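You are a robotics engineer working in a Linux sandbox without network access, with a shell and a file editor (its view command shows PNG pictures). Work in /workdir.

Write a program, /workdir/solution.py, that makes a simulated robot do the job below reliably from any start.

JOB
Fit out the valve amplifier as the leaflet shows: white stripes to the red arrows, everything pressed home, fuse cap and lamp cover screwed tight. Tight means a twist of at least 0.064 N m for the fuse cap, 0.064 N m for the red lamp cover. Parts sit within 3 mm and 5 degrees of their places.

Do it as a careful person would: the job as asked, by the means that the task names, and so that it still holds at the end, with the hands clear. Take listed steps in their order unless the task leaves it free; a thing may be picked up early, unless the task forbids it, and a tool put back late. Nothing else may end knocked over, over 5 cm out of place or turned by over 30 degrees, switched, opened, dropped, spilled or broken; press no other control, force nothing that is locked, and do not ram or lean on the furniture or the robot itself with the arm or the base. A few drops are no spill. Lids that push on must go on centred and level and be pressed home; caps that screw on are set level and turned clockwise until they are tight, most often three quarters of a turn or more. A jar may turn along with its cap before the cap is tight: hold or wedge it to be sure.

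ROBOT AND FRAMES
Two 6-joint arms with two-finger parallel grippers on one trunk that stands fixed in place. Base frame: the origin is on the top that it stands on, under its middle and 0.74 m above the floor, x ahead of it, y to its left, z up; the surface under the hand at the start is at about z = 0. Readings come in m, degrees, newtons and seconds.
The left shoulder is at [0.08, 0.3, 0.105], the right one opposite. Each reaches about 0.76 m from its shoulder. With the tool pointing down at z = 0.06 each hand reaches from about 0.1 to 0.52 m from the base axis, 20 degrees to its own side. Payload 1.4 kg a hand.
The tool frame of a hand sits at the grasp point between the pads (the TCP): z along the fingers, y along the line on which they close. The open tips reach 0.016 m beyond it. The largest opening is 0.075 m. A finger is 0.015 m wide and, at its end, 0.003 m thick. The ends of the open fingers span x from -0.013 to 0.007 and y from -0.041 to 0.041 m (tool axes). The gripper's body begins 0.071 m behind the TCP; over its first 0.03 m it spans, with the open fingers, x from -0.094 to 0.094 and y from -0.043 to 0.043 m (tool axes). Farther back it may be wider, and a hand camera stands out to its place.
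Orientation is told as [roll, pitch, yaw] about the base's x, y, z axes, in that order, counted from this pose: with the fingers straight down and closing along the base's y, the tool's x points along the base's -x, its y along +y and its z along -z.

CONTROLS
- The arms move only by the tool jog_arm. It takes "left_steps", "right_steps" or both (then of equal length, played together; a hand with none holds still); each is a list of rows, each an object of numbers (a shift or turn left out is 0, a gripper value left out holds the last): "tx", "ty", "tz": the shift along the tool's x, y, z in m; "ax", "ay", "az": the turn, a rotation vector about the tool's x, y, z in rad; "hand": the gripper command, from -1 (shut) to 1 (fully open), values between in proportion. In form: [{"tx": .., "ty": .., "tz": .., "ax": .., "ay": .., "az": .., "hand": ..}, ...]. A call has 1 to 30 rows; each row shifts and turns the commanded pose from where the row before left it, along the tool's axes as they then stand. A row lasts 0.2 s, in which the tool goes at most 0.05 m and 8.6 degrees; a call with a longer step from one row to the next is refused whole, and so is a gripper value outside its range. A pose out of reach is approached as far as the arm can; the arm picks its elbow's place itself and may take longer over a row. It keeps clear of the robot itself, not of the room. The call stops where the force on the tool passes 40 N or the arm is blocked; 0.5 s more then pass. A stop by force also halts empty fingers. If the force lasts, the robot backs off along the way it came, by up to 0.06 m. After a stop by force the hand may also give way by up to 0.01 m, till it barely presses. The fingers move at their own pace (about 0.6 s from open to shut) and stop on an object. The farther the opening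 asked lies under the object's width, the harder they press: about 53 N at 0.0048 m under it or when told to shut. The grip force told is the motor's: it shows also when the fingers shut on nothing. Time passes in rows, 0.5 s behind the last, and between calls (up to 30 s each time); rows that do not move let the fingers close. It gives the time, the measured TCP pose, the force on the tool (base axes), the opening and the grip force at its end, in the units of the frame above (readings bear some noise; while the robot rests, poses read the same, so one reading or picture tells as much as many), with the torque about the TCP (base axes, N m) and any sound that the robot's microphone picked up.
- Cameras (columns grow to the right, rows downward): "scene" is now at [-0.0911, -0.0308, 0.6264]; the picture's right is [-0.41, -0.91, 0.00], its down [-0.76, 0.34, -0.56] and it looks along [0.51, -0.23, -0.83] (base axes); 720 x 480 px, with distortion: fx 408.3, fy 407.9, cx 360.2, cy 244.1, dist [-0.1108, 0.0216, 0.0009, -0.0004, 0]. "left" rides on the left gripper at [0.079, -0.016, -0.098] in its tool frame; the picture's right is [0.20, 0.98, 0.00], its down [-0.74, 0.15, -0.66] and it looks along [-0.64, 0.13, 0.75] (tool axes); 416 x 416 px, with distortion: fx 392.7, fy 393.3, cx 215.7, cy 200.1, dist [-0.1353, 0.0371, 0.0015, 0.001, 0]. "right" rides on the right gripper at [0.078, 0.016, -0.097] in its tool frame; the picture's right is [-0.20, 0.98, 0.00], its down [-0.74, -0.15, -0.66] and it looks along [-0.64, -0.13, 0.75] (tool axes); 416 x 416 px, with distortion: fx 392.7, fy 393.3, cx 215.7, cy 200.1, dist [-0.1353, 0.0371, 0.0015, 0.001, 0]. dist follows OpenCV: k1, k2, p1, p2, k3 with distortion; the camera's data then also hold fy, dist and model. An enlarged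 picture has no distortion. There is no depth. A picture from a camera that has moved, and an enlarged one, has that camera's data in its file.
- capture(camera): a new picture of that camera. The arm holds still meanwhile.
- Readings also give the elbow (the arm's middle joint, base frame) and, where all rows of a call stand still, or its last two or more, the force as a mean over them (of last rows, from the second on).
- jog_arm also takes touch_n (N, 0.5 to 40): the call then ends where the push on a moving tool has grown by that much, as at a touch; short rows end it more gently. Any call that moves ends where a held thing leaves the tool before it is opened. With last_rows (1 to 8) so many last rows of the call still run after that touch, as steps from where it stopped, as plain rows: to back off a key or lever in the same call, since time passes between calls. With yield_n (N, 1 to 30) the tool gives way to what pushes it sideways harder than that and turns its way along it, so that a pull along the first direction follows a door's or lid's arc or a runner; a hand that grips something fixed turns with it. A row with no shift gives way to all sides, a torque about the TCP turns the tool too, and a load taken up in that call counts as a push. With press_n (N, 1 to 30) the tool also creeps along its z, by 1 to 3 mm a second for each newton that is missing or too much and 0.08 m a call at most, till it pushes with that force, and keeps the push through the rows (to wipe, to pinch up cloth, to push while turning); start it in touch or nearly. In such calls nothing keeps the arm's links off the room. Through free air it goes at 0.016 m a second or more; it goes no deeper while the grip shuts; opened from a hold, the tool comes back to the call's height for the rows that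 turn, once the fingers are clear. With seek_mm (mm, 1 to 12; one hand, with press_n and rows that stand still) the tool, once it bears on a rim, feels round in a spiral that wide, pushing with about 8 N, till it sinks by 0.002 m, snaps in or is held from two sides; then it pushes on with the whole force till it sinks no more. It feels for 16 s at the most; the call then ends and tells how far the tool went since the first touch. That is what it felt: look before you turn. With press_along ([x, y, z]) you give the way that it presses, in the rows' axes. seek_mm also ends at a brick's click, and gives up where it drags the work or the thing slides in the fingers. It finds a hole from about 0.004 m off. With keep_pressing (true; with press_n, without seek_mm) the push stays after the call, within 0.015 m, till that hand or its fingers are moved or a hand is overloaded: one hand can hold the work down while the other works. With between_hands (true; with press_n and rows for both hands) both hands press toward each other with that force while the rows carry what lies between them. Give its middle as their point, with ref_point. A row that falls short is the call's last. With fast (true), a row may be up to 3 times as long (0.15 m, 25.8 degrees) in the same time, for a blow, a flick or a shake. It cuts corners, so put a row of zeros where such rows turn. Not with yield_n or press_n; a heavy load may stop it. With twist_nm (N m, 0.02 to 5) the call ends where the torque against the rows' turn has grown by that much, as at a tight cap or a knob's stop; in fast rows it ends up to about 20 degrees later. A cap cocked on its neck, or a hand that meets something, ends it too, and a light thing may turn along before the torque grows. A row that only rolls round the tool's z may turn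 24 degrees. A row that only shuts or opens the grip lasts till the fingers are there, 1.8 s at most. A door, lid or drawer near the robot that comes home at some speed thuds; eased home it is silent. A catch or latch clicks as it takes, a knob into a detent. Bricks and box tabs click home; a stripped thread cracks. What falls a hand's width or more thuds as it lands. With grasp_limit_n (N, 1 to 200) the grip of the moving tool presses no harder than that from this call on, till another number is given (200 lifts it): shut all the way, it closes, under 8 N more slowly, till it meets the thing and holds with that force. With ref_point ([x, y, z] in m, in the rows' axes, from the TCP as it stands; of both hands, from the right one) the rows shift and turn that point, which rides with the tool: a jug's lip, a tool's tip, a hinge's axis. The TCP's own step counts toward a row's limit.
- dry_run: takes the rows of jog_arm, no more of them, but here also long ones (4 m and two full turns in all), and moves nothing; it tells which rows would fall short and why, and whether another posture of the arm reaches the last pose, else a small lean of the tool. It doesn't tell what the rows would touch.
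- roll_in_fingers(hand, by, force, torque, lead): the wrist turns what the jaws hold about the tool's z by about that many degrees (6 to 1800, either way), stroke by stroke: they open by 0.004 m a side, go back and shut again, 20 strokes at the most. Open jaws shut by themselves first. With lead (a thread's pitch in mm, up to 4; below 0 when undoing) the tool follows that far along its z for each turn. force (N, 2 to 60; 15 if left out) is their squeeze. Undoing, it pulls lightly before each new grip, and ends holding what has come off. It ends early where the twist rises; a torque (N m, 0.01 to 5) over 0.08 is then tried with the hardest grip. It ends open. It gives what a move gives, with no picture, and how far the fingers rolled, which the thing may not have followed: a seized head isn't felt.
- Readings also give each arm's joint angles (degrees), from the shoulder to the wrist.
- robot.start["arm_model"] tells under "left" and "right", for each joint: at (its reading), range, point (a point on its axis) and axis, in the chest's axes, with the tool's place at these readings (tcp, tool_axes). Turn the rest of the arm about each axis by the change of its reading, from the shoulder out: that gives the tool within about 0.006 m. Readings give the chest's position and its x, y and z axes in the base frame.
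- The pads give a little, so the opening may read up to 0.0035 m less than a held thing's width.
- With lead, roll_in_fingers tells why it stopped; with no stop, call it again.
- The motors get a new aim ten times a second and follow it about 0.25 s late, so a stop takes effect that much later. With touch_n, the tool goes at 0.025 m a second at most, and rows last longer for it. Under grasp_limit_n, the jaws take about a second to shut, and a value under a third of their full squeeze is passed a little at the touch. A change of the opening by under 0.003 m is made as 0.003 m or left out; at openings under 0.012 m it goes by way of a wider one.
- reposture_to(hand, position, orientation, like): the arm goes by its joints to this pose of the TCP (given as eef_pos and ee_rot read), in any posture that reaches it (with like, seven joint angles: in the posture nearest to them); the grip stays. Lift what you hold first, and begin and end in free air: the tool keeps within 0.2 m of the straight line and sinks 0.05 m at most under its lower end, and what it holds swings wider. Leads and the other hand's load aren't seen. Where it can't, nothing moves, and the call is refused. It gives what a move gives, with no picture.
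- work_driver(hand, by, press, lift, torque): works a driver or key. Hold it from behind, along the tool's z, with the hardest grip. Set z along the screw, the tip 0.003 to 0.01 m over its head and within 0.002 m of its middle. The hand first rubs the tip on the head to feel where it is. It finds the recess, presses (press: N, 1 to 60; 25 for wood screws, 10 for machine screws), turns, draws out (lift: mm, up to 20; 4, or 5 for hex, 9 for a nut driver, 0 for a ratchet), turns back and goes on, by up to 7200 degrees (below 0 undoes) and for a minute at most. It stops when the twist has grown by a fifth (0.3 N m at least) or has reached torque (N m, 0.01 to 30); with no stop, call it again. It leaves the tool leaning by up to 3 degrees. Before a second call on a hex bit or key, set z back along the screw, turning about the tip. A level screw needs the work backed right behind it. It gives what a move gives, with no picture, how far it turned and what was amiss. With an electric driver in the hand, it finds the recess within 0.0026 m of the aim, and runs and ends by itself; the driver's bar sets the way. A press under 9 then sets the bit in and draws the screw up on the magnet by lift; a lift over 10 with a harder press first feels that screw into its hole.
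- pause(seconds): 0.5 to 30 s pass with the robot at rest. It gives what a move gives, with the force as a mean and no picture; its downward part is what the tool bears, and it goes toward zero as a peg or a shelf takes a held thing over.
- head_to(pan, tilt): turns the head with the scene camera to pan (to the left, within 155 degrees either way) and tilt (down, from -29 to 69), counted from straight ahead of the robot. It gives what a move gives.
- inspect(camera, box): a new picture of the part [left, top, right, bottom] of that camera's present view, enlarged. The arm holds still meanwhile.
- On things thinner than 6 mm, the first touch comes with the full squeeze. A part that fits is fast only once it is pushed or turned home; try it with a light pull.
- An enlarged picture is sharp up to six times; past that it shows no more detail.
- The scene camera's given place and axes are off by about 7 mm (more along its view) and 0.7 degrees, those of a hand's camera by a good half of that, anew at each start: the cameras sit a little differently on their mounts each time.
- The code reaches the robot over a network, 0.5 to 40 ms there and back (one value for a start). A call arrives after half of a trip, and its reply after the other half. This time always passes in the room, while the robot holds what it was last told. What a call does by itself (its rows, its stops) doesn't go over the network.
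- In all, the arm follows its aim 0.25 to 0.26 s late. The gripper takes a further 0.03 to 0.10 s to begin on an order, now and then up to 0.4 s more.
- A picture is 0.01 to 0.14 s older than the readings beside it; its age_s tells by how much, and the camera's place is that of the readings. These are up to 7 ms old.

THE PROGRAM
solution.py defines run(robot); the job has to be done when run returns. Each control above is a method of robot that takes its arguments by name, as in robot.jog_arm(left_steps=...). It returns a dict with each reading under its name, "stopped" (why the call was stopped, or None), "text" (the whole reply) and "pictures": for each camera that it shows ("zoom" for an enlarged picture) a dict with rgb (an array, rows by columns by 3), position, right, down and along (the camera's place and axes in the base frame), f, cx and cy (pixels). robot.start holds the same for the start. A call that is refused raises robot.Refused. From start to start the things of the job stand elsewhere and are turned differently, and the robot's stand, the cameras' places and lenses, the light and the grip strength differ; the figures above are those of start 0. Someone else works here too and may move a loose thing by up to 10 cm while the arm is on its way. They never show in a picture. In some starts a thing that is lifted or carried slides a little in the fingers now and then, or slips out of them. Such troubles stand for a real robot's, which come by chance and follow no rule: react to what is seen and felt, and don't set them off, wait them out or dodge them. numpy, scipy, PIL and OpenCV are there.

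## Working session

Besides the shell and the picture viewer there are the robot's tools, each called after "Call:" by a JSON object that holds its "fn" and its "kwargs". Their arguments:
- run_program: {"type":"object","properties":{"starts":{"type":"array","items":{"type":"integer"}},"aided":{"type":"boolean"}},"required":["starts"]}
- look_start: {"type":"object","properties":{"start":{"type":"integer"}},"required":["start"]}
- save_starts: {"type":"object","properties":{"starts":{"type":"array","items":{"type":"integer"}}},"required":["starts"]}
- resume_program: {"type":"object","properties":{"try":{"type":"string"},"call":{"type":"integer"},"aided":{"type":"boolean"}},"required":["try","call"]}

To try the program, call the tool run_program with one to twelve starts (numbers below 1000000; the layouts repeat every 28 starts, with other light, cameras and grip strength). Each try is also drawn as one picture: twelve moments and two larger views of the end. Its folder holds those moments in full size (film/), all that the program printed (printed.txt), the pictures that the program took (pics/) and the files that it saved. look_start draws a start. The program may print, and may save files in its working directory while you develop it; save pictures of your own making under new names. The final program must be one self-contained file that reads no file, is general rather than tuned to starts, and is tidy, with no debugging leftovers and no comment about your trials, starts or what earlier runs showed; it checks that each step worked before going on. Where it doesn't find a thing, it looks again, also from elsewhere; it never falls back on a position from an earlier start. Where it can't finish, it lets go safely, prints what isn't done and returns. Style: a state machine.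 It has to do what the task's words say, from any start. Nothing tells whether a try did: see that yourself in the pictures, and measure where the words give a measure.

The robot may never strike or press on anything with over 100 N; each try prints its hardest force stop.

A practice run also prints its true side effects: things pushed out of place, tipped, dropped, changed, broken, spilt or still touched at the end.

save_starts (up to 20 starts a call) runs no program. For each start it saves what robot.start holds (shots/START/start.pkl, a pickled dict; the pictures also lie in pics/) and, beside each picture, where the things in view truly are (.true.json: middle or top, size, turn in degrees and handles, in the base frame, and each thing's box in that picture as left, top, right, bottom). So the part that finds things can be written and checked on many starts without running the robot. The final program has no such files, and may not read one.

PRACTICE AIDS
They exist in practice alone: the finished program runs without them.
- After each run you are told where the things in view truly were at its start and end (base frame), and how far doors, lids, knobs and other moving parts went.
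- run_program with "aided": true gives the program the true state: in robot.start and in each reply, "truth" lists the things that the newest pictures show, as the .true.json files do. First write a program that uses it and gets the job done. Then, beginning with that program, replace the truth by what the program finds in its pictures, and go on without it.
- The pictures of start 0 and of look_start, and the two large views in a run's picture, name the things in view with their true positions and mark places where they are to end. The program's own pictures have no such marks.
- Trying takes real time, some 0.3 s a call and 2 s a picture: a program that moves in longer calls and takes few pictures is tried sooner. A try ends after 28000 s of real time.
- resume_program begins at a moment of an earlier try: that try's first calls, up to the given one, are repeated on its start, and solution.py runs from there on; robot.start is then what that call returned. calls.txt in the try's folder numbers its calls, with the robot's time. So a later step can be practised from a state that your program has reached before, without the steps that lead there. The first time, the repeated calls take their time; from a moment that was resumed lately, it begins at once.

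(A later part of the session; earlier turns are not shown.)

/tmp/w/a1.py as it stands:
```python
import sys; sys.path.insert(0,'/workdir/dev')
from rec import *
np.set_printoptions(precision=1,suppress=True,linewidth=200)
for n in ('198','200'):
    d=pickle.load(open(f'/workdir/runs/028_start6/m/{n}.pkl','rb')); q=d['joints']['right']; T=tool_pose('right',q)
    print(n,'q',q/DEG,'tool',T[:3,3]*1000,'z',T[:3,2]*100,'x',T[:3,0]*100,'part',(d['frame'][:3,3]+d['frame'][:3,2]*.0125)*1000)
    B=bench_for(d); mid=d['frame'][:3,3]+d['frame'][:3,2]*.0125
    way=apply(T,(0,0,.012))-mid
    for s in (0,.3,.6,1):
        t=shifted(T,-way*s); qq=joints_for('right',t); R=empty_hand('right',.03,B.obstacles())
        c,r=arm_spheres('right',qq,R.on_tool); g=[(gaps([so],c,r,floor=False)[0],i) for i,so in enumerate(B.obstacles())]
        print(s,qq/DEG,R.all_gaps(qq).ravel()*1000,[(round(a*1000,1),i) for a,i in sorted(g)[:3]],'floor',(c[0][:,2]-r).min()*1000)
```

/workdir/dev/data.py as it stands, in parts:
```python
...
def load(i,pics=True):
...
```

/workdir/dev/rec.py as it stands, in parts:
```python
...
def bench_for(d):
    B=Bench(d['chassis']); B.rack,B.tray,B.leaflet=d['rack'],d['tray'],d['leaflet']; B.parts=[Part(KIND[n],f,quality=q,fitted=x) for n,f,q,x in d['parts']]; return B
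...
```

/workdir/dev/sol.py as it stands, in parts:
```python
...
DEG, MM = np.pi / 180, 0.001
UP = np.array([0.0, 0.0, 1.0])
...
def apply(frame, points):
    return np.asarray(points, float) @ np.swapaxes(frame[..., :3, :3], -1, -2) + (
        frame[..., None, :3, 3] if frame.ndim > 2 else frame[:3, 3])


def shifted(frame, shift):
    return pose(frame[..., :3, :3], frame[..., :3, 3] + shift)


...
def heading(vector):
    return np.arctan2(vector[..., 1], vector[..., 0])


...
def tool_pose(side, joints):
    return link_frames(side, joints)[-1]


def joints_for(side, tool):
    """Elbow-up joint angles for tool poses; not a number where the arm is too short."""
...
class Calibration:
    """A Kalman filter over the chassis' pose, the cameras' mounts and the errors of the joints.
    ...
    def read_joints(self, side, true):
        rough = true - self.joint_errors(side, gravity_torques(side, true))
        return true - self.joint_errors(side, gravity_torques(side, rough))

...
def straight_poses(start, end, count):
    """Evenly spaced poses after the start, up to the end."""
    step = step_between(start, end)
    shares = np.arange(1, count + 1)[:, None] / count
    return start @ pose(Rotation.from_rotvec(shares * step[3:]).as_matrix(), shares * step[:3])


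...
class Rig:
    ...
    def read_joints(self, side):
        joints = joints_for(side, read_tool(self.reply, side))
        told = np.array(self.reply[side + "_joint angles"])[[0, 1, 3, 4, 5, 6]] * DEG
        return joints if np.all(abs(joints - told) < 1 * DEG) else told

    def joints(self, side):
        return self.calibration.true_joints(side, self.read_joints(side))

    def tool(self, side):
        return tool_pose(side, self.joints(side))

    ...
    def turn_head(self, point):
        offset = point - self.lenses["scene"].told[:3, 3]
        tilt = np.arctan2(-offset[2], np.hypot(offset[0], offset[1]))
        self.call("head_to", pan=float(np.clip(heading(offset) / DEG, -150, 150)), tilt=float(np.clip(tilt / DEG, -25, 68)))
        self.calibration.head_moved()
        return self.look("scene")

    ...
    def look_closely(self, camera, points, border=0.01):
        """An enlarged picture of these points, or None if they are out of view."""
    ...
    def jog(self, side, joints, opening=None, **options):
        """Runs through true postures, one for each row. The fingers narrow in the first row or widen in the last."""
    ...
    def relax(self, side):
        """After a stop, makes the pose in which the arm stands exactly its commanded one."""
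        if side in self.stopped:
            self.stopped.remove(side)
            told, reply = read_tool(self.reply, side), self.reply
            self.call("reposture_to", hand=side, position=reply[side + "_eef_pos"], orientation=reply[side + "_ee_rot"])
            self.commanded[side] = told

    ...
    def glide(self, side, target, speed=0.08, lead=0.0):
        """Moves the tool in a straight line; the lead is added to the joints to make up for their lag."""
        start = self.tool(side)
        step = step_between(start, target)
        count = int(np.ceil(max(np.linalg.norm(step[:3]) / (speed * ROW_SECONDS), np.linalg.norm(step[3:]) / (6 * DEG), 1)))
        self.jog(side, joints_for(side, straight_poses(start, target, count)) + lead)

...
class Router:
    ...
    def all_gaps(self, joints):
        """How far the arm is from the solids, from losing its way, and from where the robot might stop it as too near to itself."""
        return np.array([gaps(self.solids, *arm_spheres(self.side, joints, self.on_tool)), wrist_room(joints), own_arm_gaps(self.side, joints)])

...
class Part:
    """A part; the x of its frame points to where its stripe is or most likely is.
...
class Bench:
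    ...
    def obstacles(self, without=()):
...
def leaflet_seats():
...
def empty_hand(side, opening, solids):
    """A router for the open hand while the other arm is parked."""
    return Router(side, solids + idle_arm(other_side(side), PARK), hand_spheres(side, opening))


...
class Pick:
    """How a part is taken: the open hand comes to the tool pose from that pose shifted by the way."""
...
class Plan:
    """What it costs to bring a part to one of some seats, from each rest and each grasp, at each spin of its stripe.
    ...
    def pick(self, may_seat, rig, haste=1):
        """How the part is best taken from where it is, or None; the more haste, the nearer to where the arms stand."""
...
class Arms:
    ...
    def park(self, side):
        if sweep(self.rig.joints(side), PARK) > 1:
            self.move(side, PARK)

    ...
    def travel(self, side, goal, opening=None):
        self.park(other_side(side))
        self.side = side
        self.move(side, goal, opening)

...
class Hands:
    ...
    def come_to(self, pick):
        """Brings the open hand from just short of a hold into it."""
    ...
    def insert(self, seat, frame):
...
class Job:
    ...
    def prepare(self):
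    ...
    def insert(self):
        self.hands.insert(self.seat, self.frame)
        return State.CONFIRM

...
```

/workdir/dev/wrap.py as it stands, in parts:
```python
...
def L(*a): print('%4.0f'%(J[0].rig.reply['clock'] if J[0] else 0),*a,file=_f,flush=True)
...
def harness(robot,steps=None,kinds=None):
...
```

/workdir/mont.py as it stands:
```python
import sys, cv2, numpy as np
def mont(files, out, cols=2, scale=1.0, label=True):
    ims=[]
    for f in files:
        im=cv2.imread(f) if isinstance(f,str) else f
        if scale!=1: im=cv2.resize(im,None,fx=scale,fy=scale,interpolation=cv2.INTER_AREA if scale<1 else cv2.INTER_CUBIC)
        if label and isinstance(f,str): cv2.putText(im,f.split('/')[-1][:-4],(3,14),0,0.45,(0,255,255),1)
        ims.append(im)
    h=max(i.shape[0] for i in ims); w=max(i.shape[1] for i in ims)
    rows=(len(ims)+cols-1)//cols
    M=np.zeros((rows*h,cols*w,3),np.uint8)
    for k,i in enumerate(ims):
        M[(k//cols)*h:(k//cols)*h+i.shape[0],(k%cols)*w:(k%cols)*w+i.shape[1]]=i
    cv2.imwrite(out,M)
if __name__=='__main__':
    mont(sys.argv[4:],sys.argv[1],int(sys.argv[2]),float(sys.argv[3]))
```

```bash
cd /workdir/dev; sed -i 's/R.all_gaps(qq)/R.all_gaps(qq[None])/' /tmp/w/a1.py; python3 /tmp/w/a1.py; sed -n 1,120p ../src/10_geometry.py | grep -n -A14 "JOINT_LOW =\|JOINT_LOW,\|def link_frames\|def wrist_room" | head -70; ls ../runs/028_start6/pics | sed -n '/110[0-9]_\|111[0-9]_/p' | head
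```

```text
198 q [-74.3 -29.3 153.8  10.2  78.3 -11.7] tool [ 155.8 -549.2   47.1] z [ 38.3 -61.5 -68.9] x [-37.   58.2 -72.4] part [ 172.4 -573.1   10. ]
0 [-74.3 -29.3 153.8  10.2  78.3 -11.7] [ 33.5 139.2  11.8] [(np.float64(40.0), 6), (np.float64(55.6), 42), (np.float64(60.0), 0)] floor 31.473530700309116
0.3 [-73.7 -26.4 154.6   6.4  78.8 -11.3] [ 24.8 145.    8.8] [(np.float64(33.9), 6), (np.float64(48.9), 42), (np.float64(53.6), 15)] floor 22.82425545366512
0.6 [-73.1 -23.2 155.2   2.6  79.2 -10.8] [ 16.2 150.7   6.9] [(np.float64(29.3), 6), (np.float64(43.2), 42), (np.float64(46.7), 15)] floor 14.17498020702085
1 [-72.3 -18.9 155.8  -2.5  79.8 -10.3] [  4.6 158.5   6.2] [(np.float64(26.1), 6), (np.float64(37.6), 42), (np.float64(39.2), 15)] floor 2.64261321149542
200 q [-67.   22.1  93.9  68.   89.9  -4.9] tool [ 176.  -582.4   59.5] z [ -2.6   6.4 -99.8] x [-46.7  88.1   6.9] part [ 172.9 -574.3   10.8]
0 [-67.   22.1  93.9  68.   89.9  -4.9] [ 44.8 320.5 103.9] [(np.float64(50.3), 15), (np.float64(56.9), 18), (np.float64(60.0), 0)] floor 42.78342299629837
0.3 [-67.   22.1  96.4  65.4  89.9  -4.9] [ 33.8 318.2 105.7] [(np.float64(44.0), 15), (np.float64(56.1), 28), (np.float64(59.1), 18)] floor 31.758084454420583
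0.6 [-67.   22.3  98.8  62.9  89.9  -4.9] [ 22.7 315.8 107.3] [(np.float64(38.4), 15), (np.float64(50.7), 28), (np.float64(60.0), 0)] floor 20.73274591254287
1 [-67.   22.7 101.8  59.5  89.9  -4.9] [  8.  312.7 109.3] [(np.float64(30.9), 15), (np.float64(43.4), 28), (np.float64(60.0), 0)] floor 6.032294523372482
22:JOINT_LOW = np.array([-148, -88, 2, -88, 2, -118]) * DEG
23-JOINT_HIGH = np.array([173, 118, 175, 88, 178, 118]) * DEG
24-SHOULDER_OFFSET, UPPER_ARM, FOREARM, WRIST_DROP = 0.02, 0.264, (0.245, 0.0, 0.06), 0.074
25-WRIST_TO_TCP = np.array([-0.044, 0.0, -0.1663])
26-
27-
28-class Trouble(Exception):
29-    """A step has not worked."""
30-
31-
32-class Astray(Trouble):
33-    """An arm has not kept to its way."""
34-
35-
36-class Mistaken(Trouble):
1108_right.json
1108_right.png
1109_zoom.json
1109_zoom.png
1111_right.json
1111_right.png
1112_zoom.json
1112_zoom.png
```

```bash
cd /workdir; cat build.sh dev/w_all.py; cat > dev/e_fold.py <<'E'
from wrap import *
def run(robot):
    job=harness(robot); rig=job.rig
    job.prepare(); arms=job.arms; arms.unexplored=[]
    q0=np.array([-74.3,-29.3,153.8,10.2,78.3,-11.7])*DEG; q1=np.array([-72.3,-18.9,155.8,-2.5,79.8,-10.3])*DEG
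    arms.travel('right',q0,0.03)
    rig.turn_head(np.array([0.1,-0.45,0.05]))
    T0,T1=tool_pose('right',q0),tool_pose('right',q1)
    try:
        for k,T in enumerate(straight_poses(T0,T1,10)):
            rig.jog('right',joints_for('right',T)); r=rig.reply
            L(k,'miss',(rig.tool('right')[:3,3]-T[:3,3])*1000,'dq',(rig.joints('right')-joints_for('right',T))/DEG,'read',rig.read_joints('right')/DEG,'F',r['right_contact_force'],r['right_ft_torque'])
            if np.linalg.norm(r['right_contact_force'])>18: break
    except Trouble as e: L(e)
    p=rig.look_closely('scene',np.array([[.03,-.3,0],[.2,-.6,0],[.1,-.45,.2]]),.02)
    rig.relax('right'); rig.glide('right',T0)
    arms.park('right')
E
./build.sh dev/e_fold.py; cat solution.py
```

```text
#!/bin/bash
# build.sh            -> pure solution.py ;  build.sh dev/xxx.py -> dev wrapper as solution.py
cd /workdir; cat src/*.py > dev/sol.py
if [ -n "$1" ]; then cp $1 solution.py; else cp dev/sol.py solution.py; fi
import sys; sys.path.insert(0,'/workdir/dev')
from wrap import *
def run(robot):
    sol.MOST_SETBACKS=20; LIMIT[0]=2200
    go(harness(robot))
from wrap import *
def run(robot):
    job=harness(robot); rig=job.rig
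    job.prepare(); arms=job.arms; arms.unexplored=[]
    q0=np.array([-74.3,-29.3,153.8,10.2,78.3,-11.7])*DEG; q1=np.array([-72.3,-18.9,155.8,-2.5,79.8,-10.3])*DEG
    arms.travel('right',q0,0.03)
    rig.turn_head(np.array([0.1,-0.45,0.05]))
    T0,T1=tool_pose('right',q0),tool_pose('right',q1)
    try:
        for k,T in enumerate(straight_poses(T0,T1,10)):
            rig.jog('right',joints_for('right',T)); r=rig.reply
            L(k,'miss',(rig.tool('right')[:3,3]-T[:3,3])*1000,'dq',(rig.joints('right')-joints_for('right',T))/DEG,'read',rig.read_joints('right')/DEG,'F',r['right_contact_force'],r['right_ft_torque'])
            if np.linalg.norm(r['right_contact_force'])>18: break
    except Trouble as e: L(e)
    p=rig.look_closely('scene',np.array([[.03,-.3,0],[.2,-.6,0],[.1,-.45,.2]]),.02)
    rig.relax('right'); rig.glide('right',T0)
    arms.park('right')
```

Call:
{"fn": "run_program", "kwargs": {"starts": [6], "aided": true}}

```text
start 6: the program crashed; ended at 0 s after 0 calls; force stops 0; side effects: none; picture: runs/030_start6/film.png
truly, at the start (base frame, m): white fuse middle [0.268, -0.538, 0.024], turned -90.0 degrees; pilot bulb middle [0.434, -0.58, 0.021], turned -157.0 degrees; tall valve middle [0.161, -0.134, 0.015], turned -167.0 degrees; tall valve middle [0.385, -0.032, 0.058], turned -91.0 degrees; rectifier valve middle [0.386, 0.03, 0.063], turned -91.0 degrees; blue capacitor middle [0.483, -0.253, 0.017], turned -47.0 degrees; blue capacitor middle [0.13, -0.017, 0.017], turned -107.0 degrees; short valve middle [0.551, 0.014, 0.014], turned -53.0 degrees; short valve middle [0.134, -0.232, 0.014], turned -10.0 degrees; short valve middle [0.211, -0.229, 0.014], turned 105.0 degrees; valve shield middle [0.395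, -0.675, 0.021], turned -139.0 degrees; valve shield middle [0.157, -0.481, 0.018], turned 146.0 degrees; valve shield middle [0.536, -0.576, 0.018], turned -63.0 degrees; fuse cap middle [0.483, -0.529, 0.017], turned 174.0 degrees; cream knob middle [0.388, -0.565, 0.017], turned -76.0 degrees; cream knob middle [0.071, -0.488, 0.009], turned -134.0 degrees
truly, at the end (base frame, m): white fuse middle [0.268, -0.538, 0.024], turned -90.0 degrees; pilot bulb middle [0.434, -0.58, 0.021], turned -157.0 degrees; tall valve middle [0.161, -0.134, 0.015], turned -167.0 degrees; tall valve middle [0.385, -0.032, 0.058], turned -91.0 degrees; rectifier valve middle [0.386, 0.03, 0.063], turned -91.0 degrees; blue capacitor middle [0.483, -0.253, 0.017], turned -47.0 degrees; blue capacitor middle [0.13, -0.017, 0.017], turned -107.0 degrees; short valve middle [0.551, 0.014, 0.014], turned -53.0 degrees; short valve middle [0.134, -0.232, 0.014], turned -10.0 degrees; short valve middle [0.211, -0.229, 0.014], turned 105.0 degrees; valve shield middle [0.395, -0.675, 0.021], turned -139.0 degrees; valve shield middle [0.157, -0.481, 0.018], turned 146.0 degrees; valve shield middle [0.536, -0.576, 0.018], turned -63.0 degrees; fuse cap middle [0.483, -0.529, 0.017], turned 174.0 degrees; cream knob middle [0.388, -0.565, 0.017], turned -76.0 degrees; cream knob middle [0.071, -0.488, 0.009], turned -134.0 degrees
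Traceback (most recent call last):
  File "solution.py", line 1, in <module>
    from wrap import *
ModuleNotFoundError: No module named 'wrap'
```

```bash
cd /workdir; sed -i "1i import sys; sys.path.insert(0,'/workdir/dev')" dev/e_fold.py; sed -i "s/'right'/'left'/g; s/right_/left_/g; s/-74.3,-29.3,153.8,10.2,78.3,-11.7/74.3,-29.3,153.8,10.2,101.7,11.7/; s/-72.3,-18.9,155.8,-2.5,79.8,-10.3/72.3,-18.9,155.8,-2.5,100.2,10.3/; s/\[0.1,-0.45,0.05\]/[0.1,0.45,0.05]/; s/\[\[.03,-.3,0\],\[.2,-.6,0\],\[.1,-.45,.2\]\]/[[.03,.3,0],[.2,.6,0],[.1,.45,.2]]/" dev/e_fold.py; ./build.sh dev/e_fold.py
```

```text
(no output)
```

Call:
{"fn": "run_program", "kwargs": {"starts": [6], "aided": true}}

```text
start 6: the program ran to its end; ended at 53 s after 45 calls; force stops 0; side effects: none; picture: runs/031_start6/film.png
truly, at the start (base frame, m): white fuse middle [0.268, -0.538, 0.024], turned -90.0 degrees; pilot bulb middle [0.434, -0.58, 0.021], turned -157.0 degrees; tall valve middle [0.161, -0.134, 0.015], turned -167.0 degrees; tall valve middle [0.385, -0.032, 0.058], turned -91.0 degrees; rectifier valve middle [0.386, 0.03, 0.063], turned -91.0 degrees; blue capacitor middle [0.483, -0.253, 0.017], turned -47.0 degrees; blue capacitor middle [0.13, -0.017, 0.017], turned -107.0 degrees; short valve middle [0.551, 0.014, 0.014], turned -53.0 degrees; short valve middle [0.134, -0.232, 0.014], turned -10.0 degrees; short valve middle [0.211, -0.229, 0.014], turned 105.0 degrees; valve shield middle [0.395, -0.675, 0.021], turned -139.0 degrees; valve shield middle [0.157, -0.481, 0.018], turned 146.0 degrees; valve shield middle [0.536, -0.576, 0.018], turned -63.0 degrees; fuse cap middle [0.483, -0.529, 0.017], turned 174.0 degrees; cream knob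 middle [0.388, -0.565, 0.017], turned -76.0 degrees; cream knob middle [0.071, -0.488, 0.009], turned -134.0 degrees
truly, at the end (base frame, m): tall valve middle [0.385, -0.032, 0.058], turned -91.0 degrees; rectifier valve middle [0.386, 0.03, 0.063], turned -91.0 degrees
```

```bash
cd /workdir; tail -12 runs/031_start6/log.txt | cut -c1-220; ls runs/031_start6/pics | tail -4
```

```text
  38 prepare cpu 2.3 
  43 0 miss [0.1 0.2 0.1] dq [-0.1  0.1 -0.2  0.3 -0.3 -0.6] read [ 72.5 -29.1 154.5  10.5 101.6  12.3] F [-3.0, 2.0, -0.5] [-0.01, -0.07, 0.05]
  44 1 miss [-0.1 -0.3  1.5] dq [ 0.  -0.1 -0.3  0.4 -0.1 -0.4] read [ 72.4 -28.3 154.6   9.3 101.6  12.3] F [-0.7, 0.1, 0.3] [0.01, 0.0, 0.0]
  44 2 miss [-0.2  0.4  1.6] dq [ 0.1 -0.3 -0.3  0.7  0.  -0.2] read [ 72.3 -27.5 154.9   8.4 101.6  12.3] F [0.0, -1.1, 0.8] [-0.02, -0.01, 0.03]
  45 3 miss [-0.7 -0.4  1.2] dq [ 0.2 -0.2 -0.1  0.3  0.1 -0.1] read [ 72.2 -26.4 155.3   6.6 101.5  12.3] F [1.9, -0.2, 3.5] [0.14, 0.06, -0.11]
  46 4 miss [0.1 0.4 0.5] dq [ 0.  -0.2 -0.   0.2  0.1 -0.1] read [ 71.8 -25.3 155.6   5.4 101.3  12.1] F [-1.9, 0.3, 1.1] [0.04, -0.01, 0.01]
  47 5 miss [-0.2  0.2  1. ] dq [ 0.2 -0.3  0.   0.2  0.3  0.1] read [ 71.8 -24.4 155.9   4.  101.4  12.2] F [-2.6, 0.3, 2.3] [0.09, 0.02, 0.06]
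  47 6 miss [0.3 0.6 0.7] dq [-0.  -0.3  0.   0.2  0.1 -0.1] read [ 71.4 -23.3 156.1   2.7 101.1  11.8] F [-1.3, -0.6, 1.3] [0.07, 0.02, 0.04]
  48 7 miss [-0.1  0.3  0.6] dq [ 0.1 -0.2  0.   0.1  0.2 -0. ] read [ 71.3 -22.2 156.2   1.4 101.   11.8] F [-1.2, 0.3, 2.0] [0.07, 0.01, 0.04]
  49 8 miss [0.3 0.1 1.6] dq [ 0.1 -0.4 -0.1  0.3  0.3  0. ] read [ 71.1 -21.2 156.2   0.3 101.   11.7] F [-2.1, 0.9, 1.5] [0.06, 0.01, 0.03]
  50 9 miss [-0.3 -0.1  1.4] dq [ 0.3 -0.3 -0.2  0.4  0.5  0.2] read [ 71.2 -20.  156.3  -0.9 101.   11.7] F [0.0, -0.1, 1.5] [0.04, 0.02, 0.06]
038_scene.json
038_scene.png
050_zoom.json
050_zoom.png
```

```bash
cd /workdir/dev; cat > /tmp/w/a2.py <<'E'
import sys; sys.path.insert(0,'/workdir/dev')
from rec import *
np.set_printoptions(precision=1,suppress=True,linewidth=200)
for n in ('198','199'):
  d=pickle.load(open(f'/workdir/runs/028_start6/m/{n}.pkl','rb'))
  for k,f,q,x in d['parts']:
    if not x: print(k,f[:3,3]*1000,q)
  print('tray',d['tray'][:3,3]*1000,heading(d['tray'][:3,0])/DEG)
d=pickle.load(open(f'/workdir/runs/028_start6/m/198.pkl','rb'))
B=bench_for(d); C=Calibration(pickle.load(open('/workdir/shots/6/start.pkl','rb')))
p=Part(COVER,d['frame'],0.8); B.parts.append(p); seats=leaflet_seats()
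for s in seats: s.done=s.step<7
class PO:
    joints=lambda s:d['joints'][s]
    would_reach=lambda s,t:True
pl=Plan(C,B,p,[s for s in seats if s.kind is COVER],[]); pk=pl.pick(True,PO)
q=joints_for('right',pk.tool); print(pk.cost,q/DEG,pk.tool[:3,3]*1000,pk.way*1000,apply(pk.tool,(0.085,0.016,-0.109))*1000)
R=empty_hand('right',.03,B.obstacles([p])); print(R.all_gaps(q[None]).ravel()*1000)
E
python3 /tmp/w/a2.py; rm -f /tmp/a.png; python3 ../mont.py /tmp/a.png 2 1 ../runs/031_start6/pics/050_zoom.png ../runs/031_start6/pics/038_scene.png
```

```text
cream knob [ 380.3 -577.5    7.3] 0.8203287060099301
cream knob [  62.1 -493.1    1.7] 0.7590485333984152
cream knob [ 174.8 -298.5    0.2] 0.7578842681629857
cream knob [ 572.4 -670.6   -0.2] 0.7528926065523986
tray [ 354.3 -585.3    0. ] -0.8816548621286888
cream knob [ 380.3 -577.5    7.3] 0.8203287060099301
cream knob [  62.1 -493.1    1.7] 0.7590485333984152
cream knob [ 174.8 -298.5    0.2] 0.7578842681629857
cream knob [ 572.4 -670.6   -0.2] 0.7528926065523986
tray [ 354.3 -585.3    0. ] -0.8816548621286888
4.231447619749941 [-70.7 -21.  157.3  -2.7  83.7  -6. ] [ 166.  -561.1   18.8] [-8.6 16.2 29.8] [ 115.5 -432.1   31.5]
[  5.3 151.5   4.9]
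```

View /tmp/a.png

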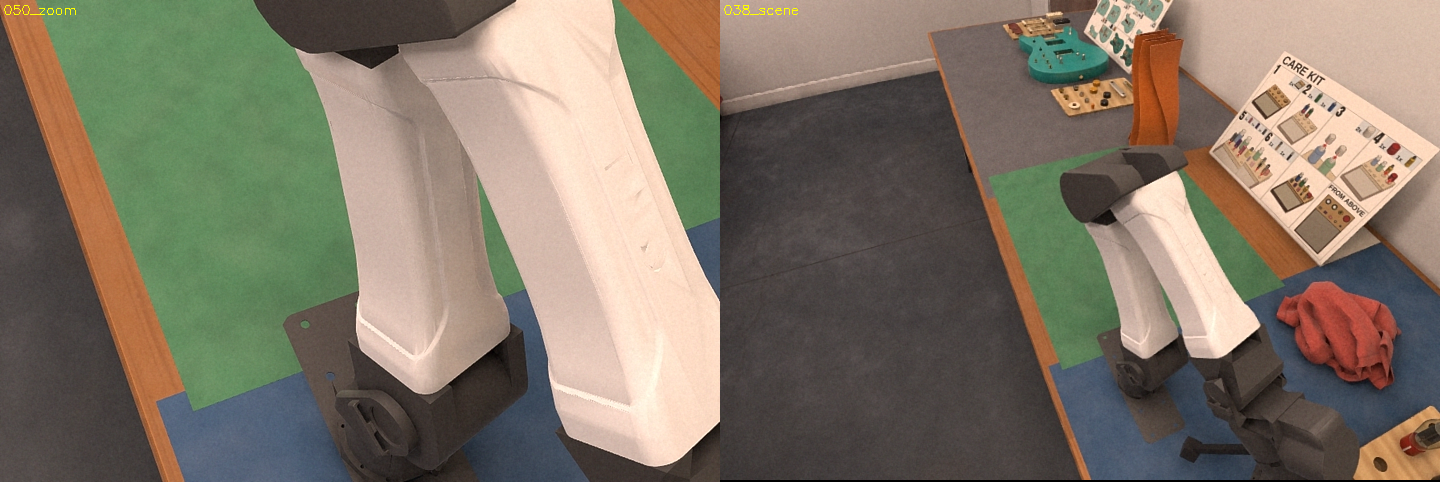

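```bash
cd /workdir; grep -n -B8 -A3 "passed its limit" runs/025_start18/log.txt | cut -c1-200 | head -40; grep -l "passed its limit\|blocked" runs/0[12]*/log.txt; sed -n 40,135p src/10_geometry.py | grep -n -A22 "def link_frames"
```

```text
635-1210    take w 33.3 miss [1.5 0.5 0.9] F [ 0.2 -0.3  0.5] g 57.9
636-1211    inhand #171 q 0.72 reg 0 stripe 1 d [-0.  -0.2  0.7] [ 0.4 -0.2 -0. ] foot [-242.6 -324.9   36.8] err [ 2.3 -2.9  3.8] tyaw -93/179 ttilt 0
637-1211 grasp cpu 0.3 
638-1216 carry cpu 0.6 -> SEAT [ -2. 136.  57.] toolz [ -6.9  12.4 -99. ]
639-1216    inhand #172 q 0.67 reg 0 stripe 1 d [ 0.1 -0.  -0.3] [-0. -0.  0.] foot [ -3.6 133.2 135.5] err [-0.3 -0.8 -0.5] tyaw 12/-76 ttilt 1
640-1226    lower -> True foot [ -1.9 135.2  75.4] aim [ -2. 136.  57.]
641-1227    push 9 foot [ -3.5 135.   75.8] F [-0.4 -1.1  7.9]
642-1228    push 18 foot [ -4.6 135.2  74.7] F [ 1.7 -0.1 17.7]
643:1229    ! jog_arm heard: pop | stops so far: 2, the hardest at 40 N | stopped in row 3 (right hand): the force on the tool passed its limit at 40 N (the readings are from after the stop); the comm
644:1229 TROUBLE in insert : the right arm has stopped: stopped in row 3 (right hand): the force on the tool passed its limit at 40 N (the readings are from after the stop); the commanded pose is now 
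645-1231 recover cpu 0.0 
646-1239 carry cpu 0.5 -> stand [-228.3 -324.2    0. ] toolz [-14.7  -5.  -98.8]
647-1239    inhand #173 q 0.61 reg 0 stripe 1 d [-0.5  0.3  0.4] [ 0.2 -0.1 -0. ] foot [-230.6 -325.    29.5] err [ 1.2 -3.9  3.5] tyaw 88/1 ttilt 1
runs/025_start0/log.txt
runs/025_start18/log.txt
runs/028_start6/log.txt
88:def link_frames(side, joints):
89-    """Frames of the upper arm, forearm, wrist, wrist's end and tool."""
90-    sign, q = SIDES[side], np.moveaxis(np.asarray(joints), -1, 0)
91-    turn = axis_turn(2, -sign * q[0])
92-    place = arm_root(side) + turn[..., 0] * SHOULDER_OFFSET
93-    frames = []
94-    for bend, link in ((q[1], (0, 0, UPPER_ARM)), (q[2] - np.pi / 2, FOREARM), (q[3] - np.pi / 2, (0, 0, -WRIST_DROP))):
95-        turn = turn @ axis_turn(1, bend)
96-        frames.append(pose(turn, place))
```

```bash
cd /workdir; python3 - <<'E'
import pickle,numpy as np,sys
sys.path.insert(0,'dev')
from sol import *
L=pickle.load(open('dev/layouts.pkl','rb'))
for i in range(28):
    d=L[i]; m=np.array([f[:2,3] for n,f in d['parts']])
    near=[(np.round(x,2)) for x in m if x[0]<.27 and x[1]<-.36]
    if len(near)<1: print(i,np.round(d['chassis'][:2,3],2),near)
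E
cat > dev/e_fold.py <<'E'
import sys; sys.path.insert(0,'/workdir/dev')
from wrap import *
def run(robot):
    job=harness(robot); rig=job.rig
    job.prepare(); arms=job.arms; arms.unexplored=[]; S='right'
    q0=np.array([-74.3,-29.3,153.8,10.2,78.3,-11.7])*DEG; q1=np.array([-70.7,-21,157.3,-2.7,83.7,-6])*DEG
    arms.travel(S,q0,0.03)
    rig.turn_head(np.array([0.1,-0.45,0.05]))
    T0,T1=tool_pose(S,q0),tool_pose(S,q1); way=np.array([-8.6,16.2,29.8])/1000
    def tell(k,T): r=rig.reply; L(k,'miss',(rig.tool(S)[:3,3]-T[:3,3])*1000,'dq',(rig.joints(S)-joints_for(S,T))/DEG,'read',rig.read_joints(S)/DEG,'F',r[S+'_contact_force'],r[S+'_ft_torque'])
    try:
        for k,T in enumerate(straight_poses(T0,shifted(T1,-.003*UP),10)):
            rig.jog(S,joints_for(S,T)); tell(k,T)
            if np.linalg.norm(rig.reply[S+'_contact_force'])>18: break
        p=rig.look_closely('scene',np.array([[.03,-.3,0],[.2,-.6,0],[.1,-.45,.2]]),.02)
        rig.glide(S,T0)
        job.hands.come_to(Pick(0,S,.03,T1,way)); tell('come',T1)
    except Trouble as e: L(e)
    rig.relax(S); rig.glide(S,T0)
    arms.park(S)
E
./build.sh dev/e_fold.py
```

```text
2 [0.34 0.07] []
24 [ 0.34 -0.08] []
```

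Call:
{"fn": "run_program", "kwargs": {"starts": [2], "aided": true}}

```text
start 2: the program crashed; ended at 40 s after 29 calls; force stops 0; side effects: none; picture: runs/032_start2/film.png
truly, at the start (base frame, m): white fuse middle [0.268, -0.188, 0.024], turned -90.0 degrees; pilot bulb middle [0.397, -0.225, 0.021], turned 85.0 degrees; tall valve middle [0.161, 0.404, 0.015], turned 171.0 degrees; tall valve middle [0.391, 0.329, 0.058], turned -90.0 degrees; rectifier valve middle [0.204, 0.466, 0.017], turned 93.0 degrees; blue capacitor middle [0.514, 0.323, 0.017], turned -17.0 degrees; blue capacitor middle [0.47, 0.249, 0.017], turned 152.0 degrees; short valve middle [0.206, 0.201, 0.014], turned -166.0 degrees; short valve middle [0.136, 0.022, 0.014], turned 166.0 degrees; short valve middle [0.573, 0.398, 0.014], turned 95.0 degrees; valve shield middle [0.549, -0.231, 0.018], turned -41.0 degrees; valve shield middle [0.472, -0.112, 0.018], turned -27.0 degrees; valve shield middle [0.049, -0.149, 0.018], turned 138.0 degrees; fuse cap middle [0.145, -0.227, 0.009], turned 176.0 degrees; red lamp cover middle [0.281, -0.217, 0.016], turned 15.0 degrees; cream knob middle [0.439, -0.354, 0.009], turned -171.0 degrees
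truly, at the end (base frame, m): pilot bulb middle [0.397, -0.225, 0.021], turned 85.0 degrees; tall valve middle [0.161, 0.404, 0.015], turned 171.0 degrees; tall valve middle [0.391, 0.329, 0.058], turned -90.0 degrees; rectifier valve middle [0.204, 0.466, 0.017], turned 93.0 degrees; blue capacitor middle [0.514, 0.323, 0.017], turned -17.0 degrees; blue capacitor middle [0.47, 0.249, 0.017], turned 152.0 degrees; short valve middle [0.206, 0.201, 0.014], turned -166.0 degrees; short valve middle [0.136, 0.022, 0.014], turned 166.0 degrees; short valve middle [0.573, 0.398, 0.014], turned 95.0 degrees; valve shield middle [0.549, -0.231, 0.018], turned -41.0 degrees; valve shield middle [0.472, -0.112, 0.018], turned -27.0 degrees; valve shield middle [0.049, -0.149, 0.018], turned 138.0 degrees; fuse cap middle [0.145, -0.227, 0.009], turned 176.0 degrees; red lamp cover middle [0.281, -0.217, 0.016], turned 15.0 degrees; cream knob middle [0.439, -0.354, 0.009], turned -171.0 degrees; cream knob middle [0.176, -0.145, 0.009], turned 11.0 degrees
Traceback (most recent call last):
  File "solution.py", line 7, in run
    arms.travel(S,q0,0.03)
    ~~~~~~~~~~~^^^^^^^^^^^
  File "/workdir/dev/sol.py", line 2406, in travel
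    self.move(side, goal, opening)
    ~~~~~~~~~^^^^^^^^^^^^^^^^^^^^^
  File "/workdir/dev/sol.py", line 2382, in move
    self.rig.jog(side, router.rows(router.route(self.rig.joints(side), goal)), opening, fast=True)
                                   ~~~~~~~~~~~~^^^^^^^^^^^^^^^^^^^^^^^^^^^^^
  File "/workdir/dev/sol.py", line 1016, in route
    raise Trouble("no free route")
sol.Trouble: no free route
```

```bash
cd /workdir; tail -13 runs/032_start2/log.txt | cut -c1-220; rm -f /tmp/a.png; python3 mont.py /tmp/a.png 2 1 $(ls runs/032_start2/pics/*.png | tail -2)
```

```text
  40 prepare cpu 2.2 
```

View /tmp/a.png

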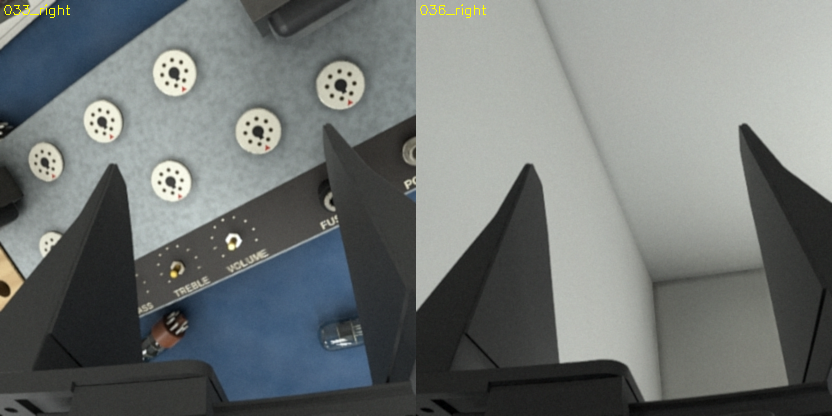

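```bash
cd /workdir; sed -i "s/S='right'/S='left'/; s/\[0.1,-0.45,0.05\]/[0.1,0.5,0.05]/; s/\[\[.03,-.3,0\],\[.2,-.6,0\],\[.1,-.45,.2\]\]/[[.03,.35,0],[.22,.6,0],[.1,.5,.15]]/; s/\[-8.6,16.2,29.8\]/[-8.6,-16.2,29.8]/; s/arms.unexplored=\[\]/arms.unexplored=[]; job.bench.obstacles=lambda w=():job.bench.fixtures()/" dev/e_fold.py; ./build.sh dev/e_fold.py
```

```text
(no output)
```

Call:
{"fn": "run_program", "kwargs": {"starts": [6], "aided": true}}

```text
start 6: the program ran to its end; ended at 56 s after 49 calls; force stops 0; side effects: none; picture: runs/033_start6/film.png
truly, at the start (base frame, m): white fuse middle [0.268, -0.538, 0.024], turned -90.0 degrees; pilot bulb middle [0.434, -0.58, 0.021], turned -157.0 degrees; tall valve middle [0.161, -0.134, 0.015], turned -167.0 degrees; tall valve middle [0.385, -0.032, 0.058], turned -91.0 degrees; rectifier valve middle [0.386, 0.03, 0.063], turned -91.0 degrees; blue capacitor middle [0.483, -0.253, 0.017], turned -47.0 degrees; blue capacitor middle [0.13, -0.017, 0.017], turned -107.0 degrees; short valve middle [0.551, 0.014, 0.014], turned -53.0 degrees; short valve middle [0.134, -0.232, 0.014], turned -10.0 degrees; short valve middle [0.211, -0.229, 0.014], turned 105.0 degrees; valve shield middle [0.395, -0.675, 0.021], turned -139.0 degrees; valve shield middle [0.157, -0.481, 0.018], turned 146.0 degrees; valve shield middle [0.536, -0.576, 0.018], turned -63.0 degrees; fuse cap middle [0.483, -0.529, 0.017], turned 174.0 degrees; cream knob middle [0.388, -0.565, 0.017], turned -76.0 degrees; cream knob middle [0.071, -0.488, 0.009], turned -134.0 degrees
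truly, at the end (base frame, m): rectifier valve middle [0.386, 0.03, 0.063], turned -91.0 degrees
```

```bash
cd /workdir; tail -13 runs/033_start6/log.txt | cut -c1-220; rm -f /tmp/a.png; python3 mont.py /tmp/a.png 2 1 $(ls runs/033_start6/pics/*.png | tail -2)
```

```text
  36 prepare cpu 2.6 
  42 0 miss [1.4 0.8 1.4] dq [ 0.4  0.2 -0.4  0.2  0.3  0.1] read [-75.  -29.3 154.9  10.2  79.4  -9.6] F [0.4, 0.1, 0.8] [-0.08, 0.0, -0.02]
  43 1 miss [0.2 1.1 1.6] dq [ 0.   0.1 -0.4  0.3  0.1 -0. ] read [-74.9 -28.7 155.3   8.8  79.8  -9.2] F [-0.4, -0.7, 0.7] [-0.02, 0.03, -0.02]
  44 2 miss [-0.3  1.4  1.8] dq [-0.3  0.2 -0.5  0.5 -0.4 -0.5] read [-74.8 -27.8 155.7   7.6  79.8  -9.1] F [0.2, -0.6, 4.0] [-0.12, -0.01, 0.0]
  44 3 miss [0.8 1.3 1.3] dq [ 0.1  0.2 -0.4  0.1  0.  -0.1] read [-74.  -26.9 156.3   5.9  80.8  -8.1] F [-0.8, 0.4, 0.7] [-0.05, 0.03, -0.03]
  45 4 miss [0.4 1.7 1.2] dq [-0.2  0.3 -0.3 -0.  -0.4 -0.4] read [-73.9 -26.  156.7   4.4  81.   -7.9] F [0.1, 0.2, 2.2] [-0.07, 0.03, -0.01]
  46 5 miss [0.9 0.6 1.5] dq [-0.  -0.2 -0.1 -0.  -0.4 -0.4] read [-73.4 -25.5 157.3   3.   81.5  -7.2] F [-1.5, -1.7, 2.6] [-0.1, 0.04, -0.03]
  46 6 miss [0.3 1.  0.4] dq [-0.2  0.2 -0.2 -0.1 -0.4 -0.4] read [-73.2 -24.2 157.6   1.5  82.   -6.7] F [-0.5, 0.9, 2.5] [-0.09, 0.03, -0.08]
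  47 7 miss [0.7 1.3 1.8] dq [-0.2  0.1 -0.4  0.2 -0.5 -0.5] read [-72.9 -23.4 157.8   0.4  82.5  -6.2] F [-0.8, -0.1, 1.1] [-0.07, -0.02, -0.02]
  48 8 miss [0.5 1.7 0.6] dq [-0.2  0.3 -0.2 -0.4 -0.4 -0.2] read [-72.5 -22.1 158.3  -1.6  83.2  -5.4] F [-2.8, -0.9, 2.3] [-0.07, 0.05, -0.09]
  49 9 miss [0.6 0.7 0.2] dq [-0.1  0.3 -0.3  0.1 -0.4 -0.2] read [-72.1 -21.1 158.6  -2.6  83.7  -4.9] F [0.1, -2.2, -0.2] [0.07, -0.01, -0.02]
  53 come miss [ 1.3 -0.5  0. ] dq [ 0.4 -0.   0.1 -0.1  0.2  0.1] read [-71.9 -22.1 158.4  -1.7  84.1  -4.7] F [3.5, 4.2, -0.3] [0.05, -0.03, 0.07]
```

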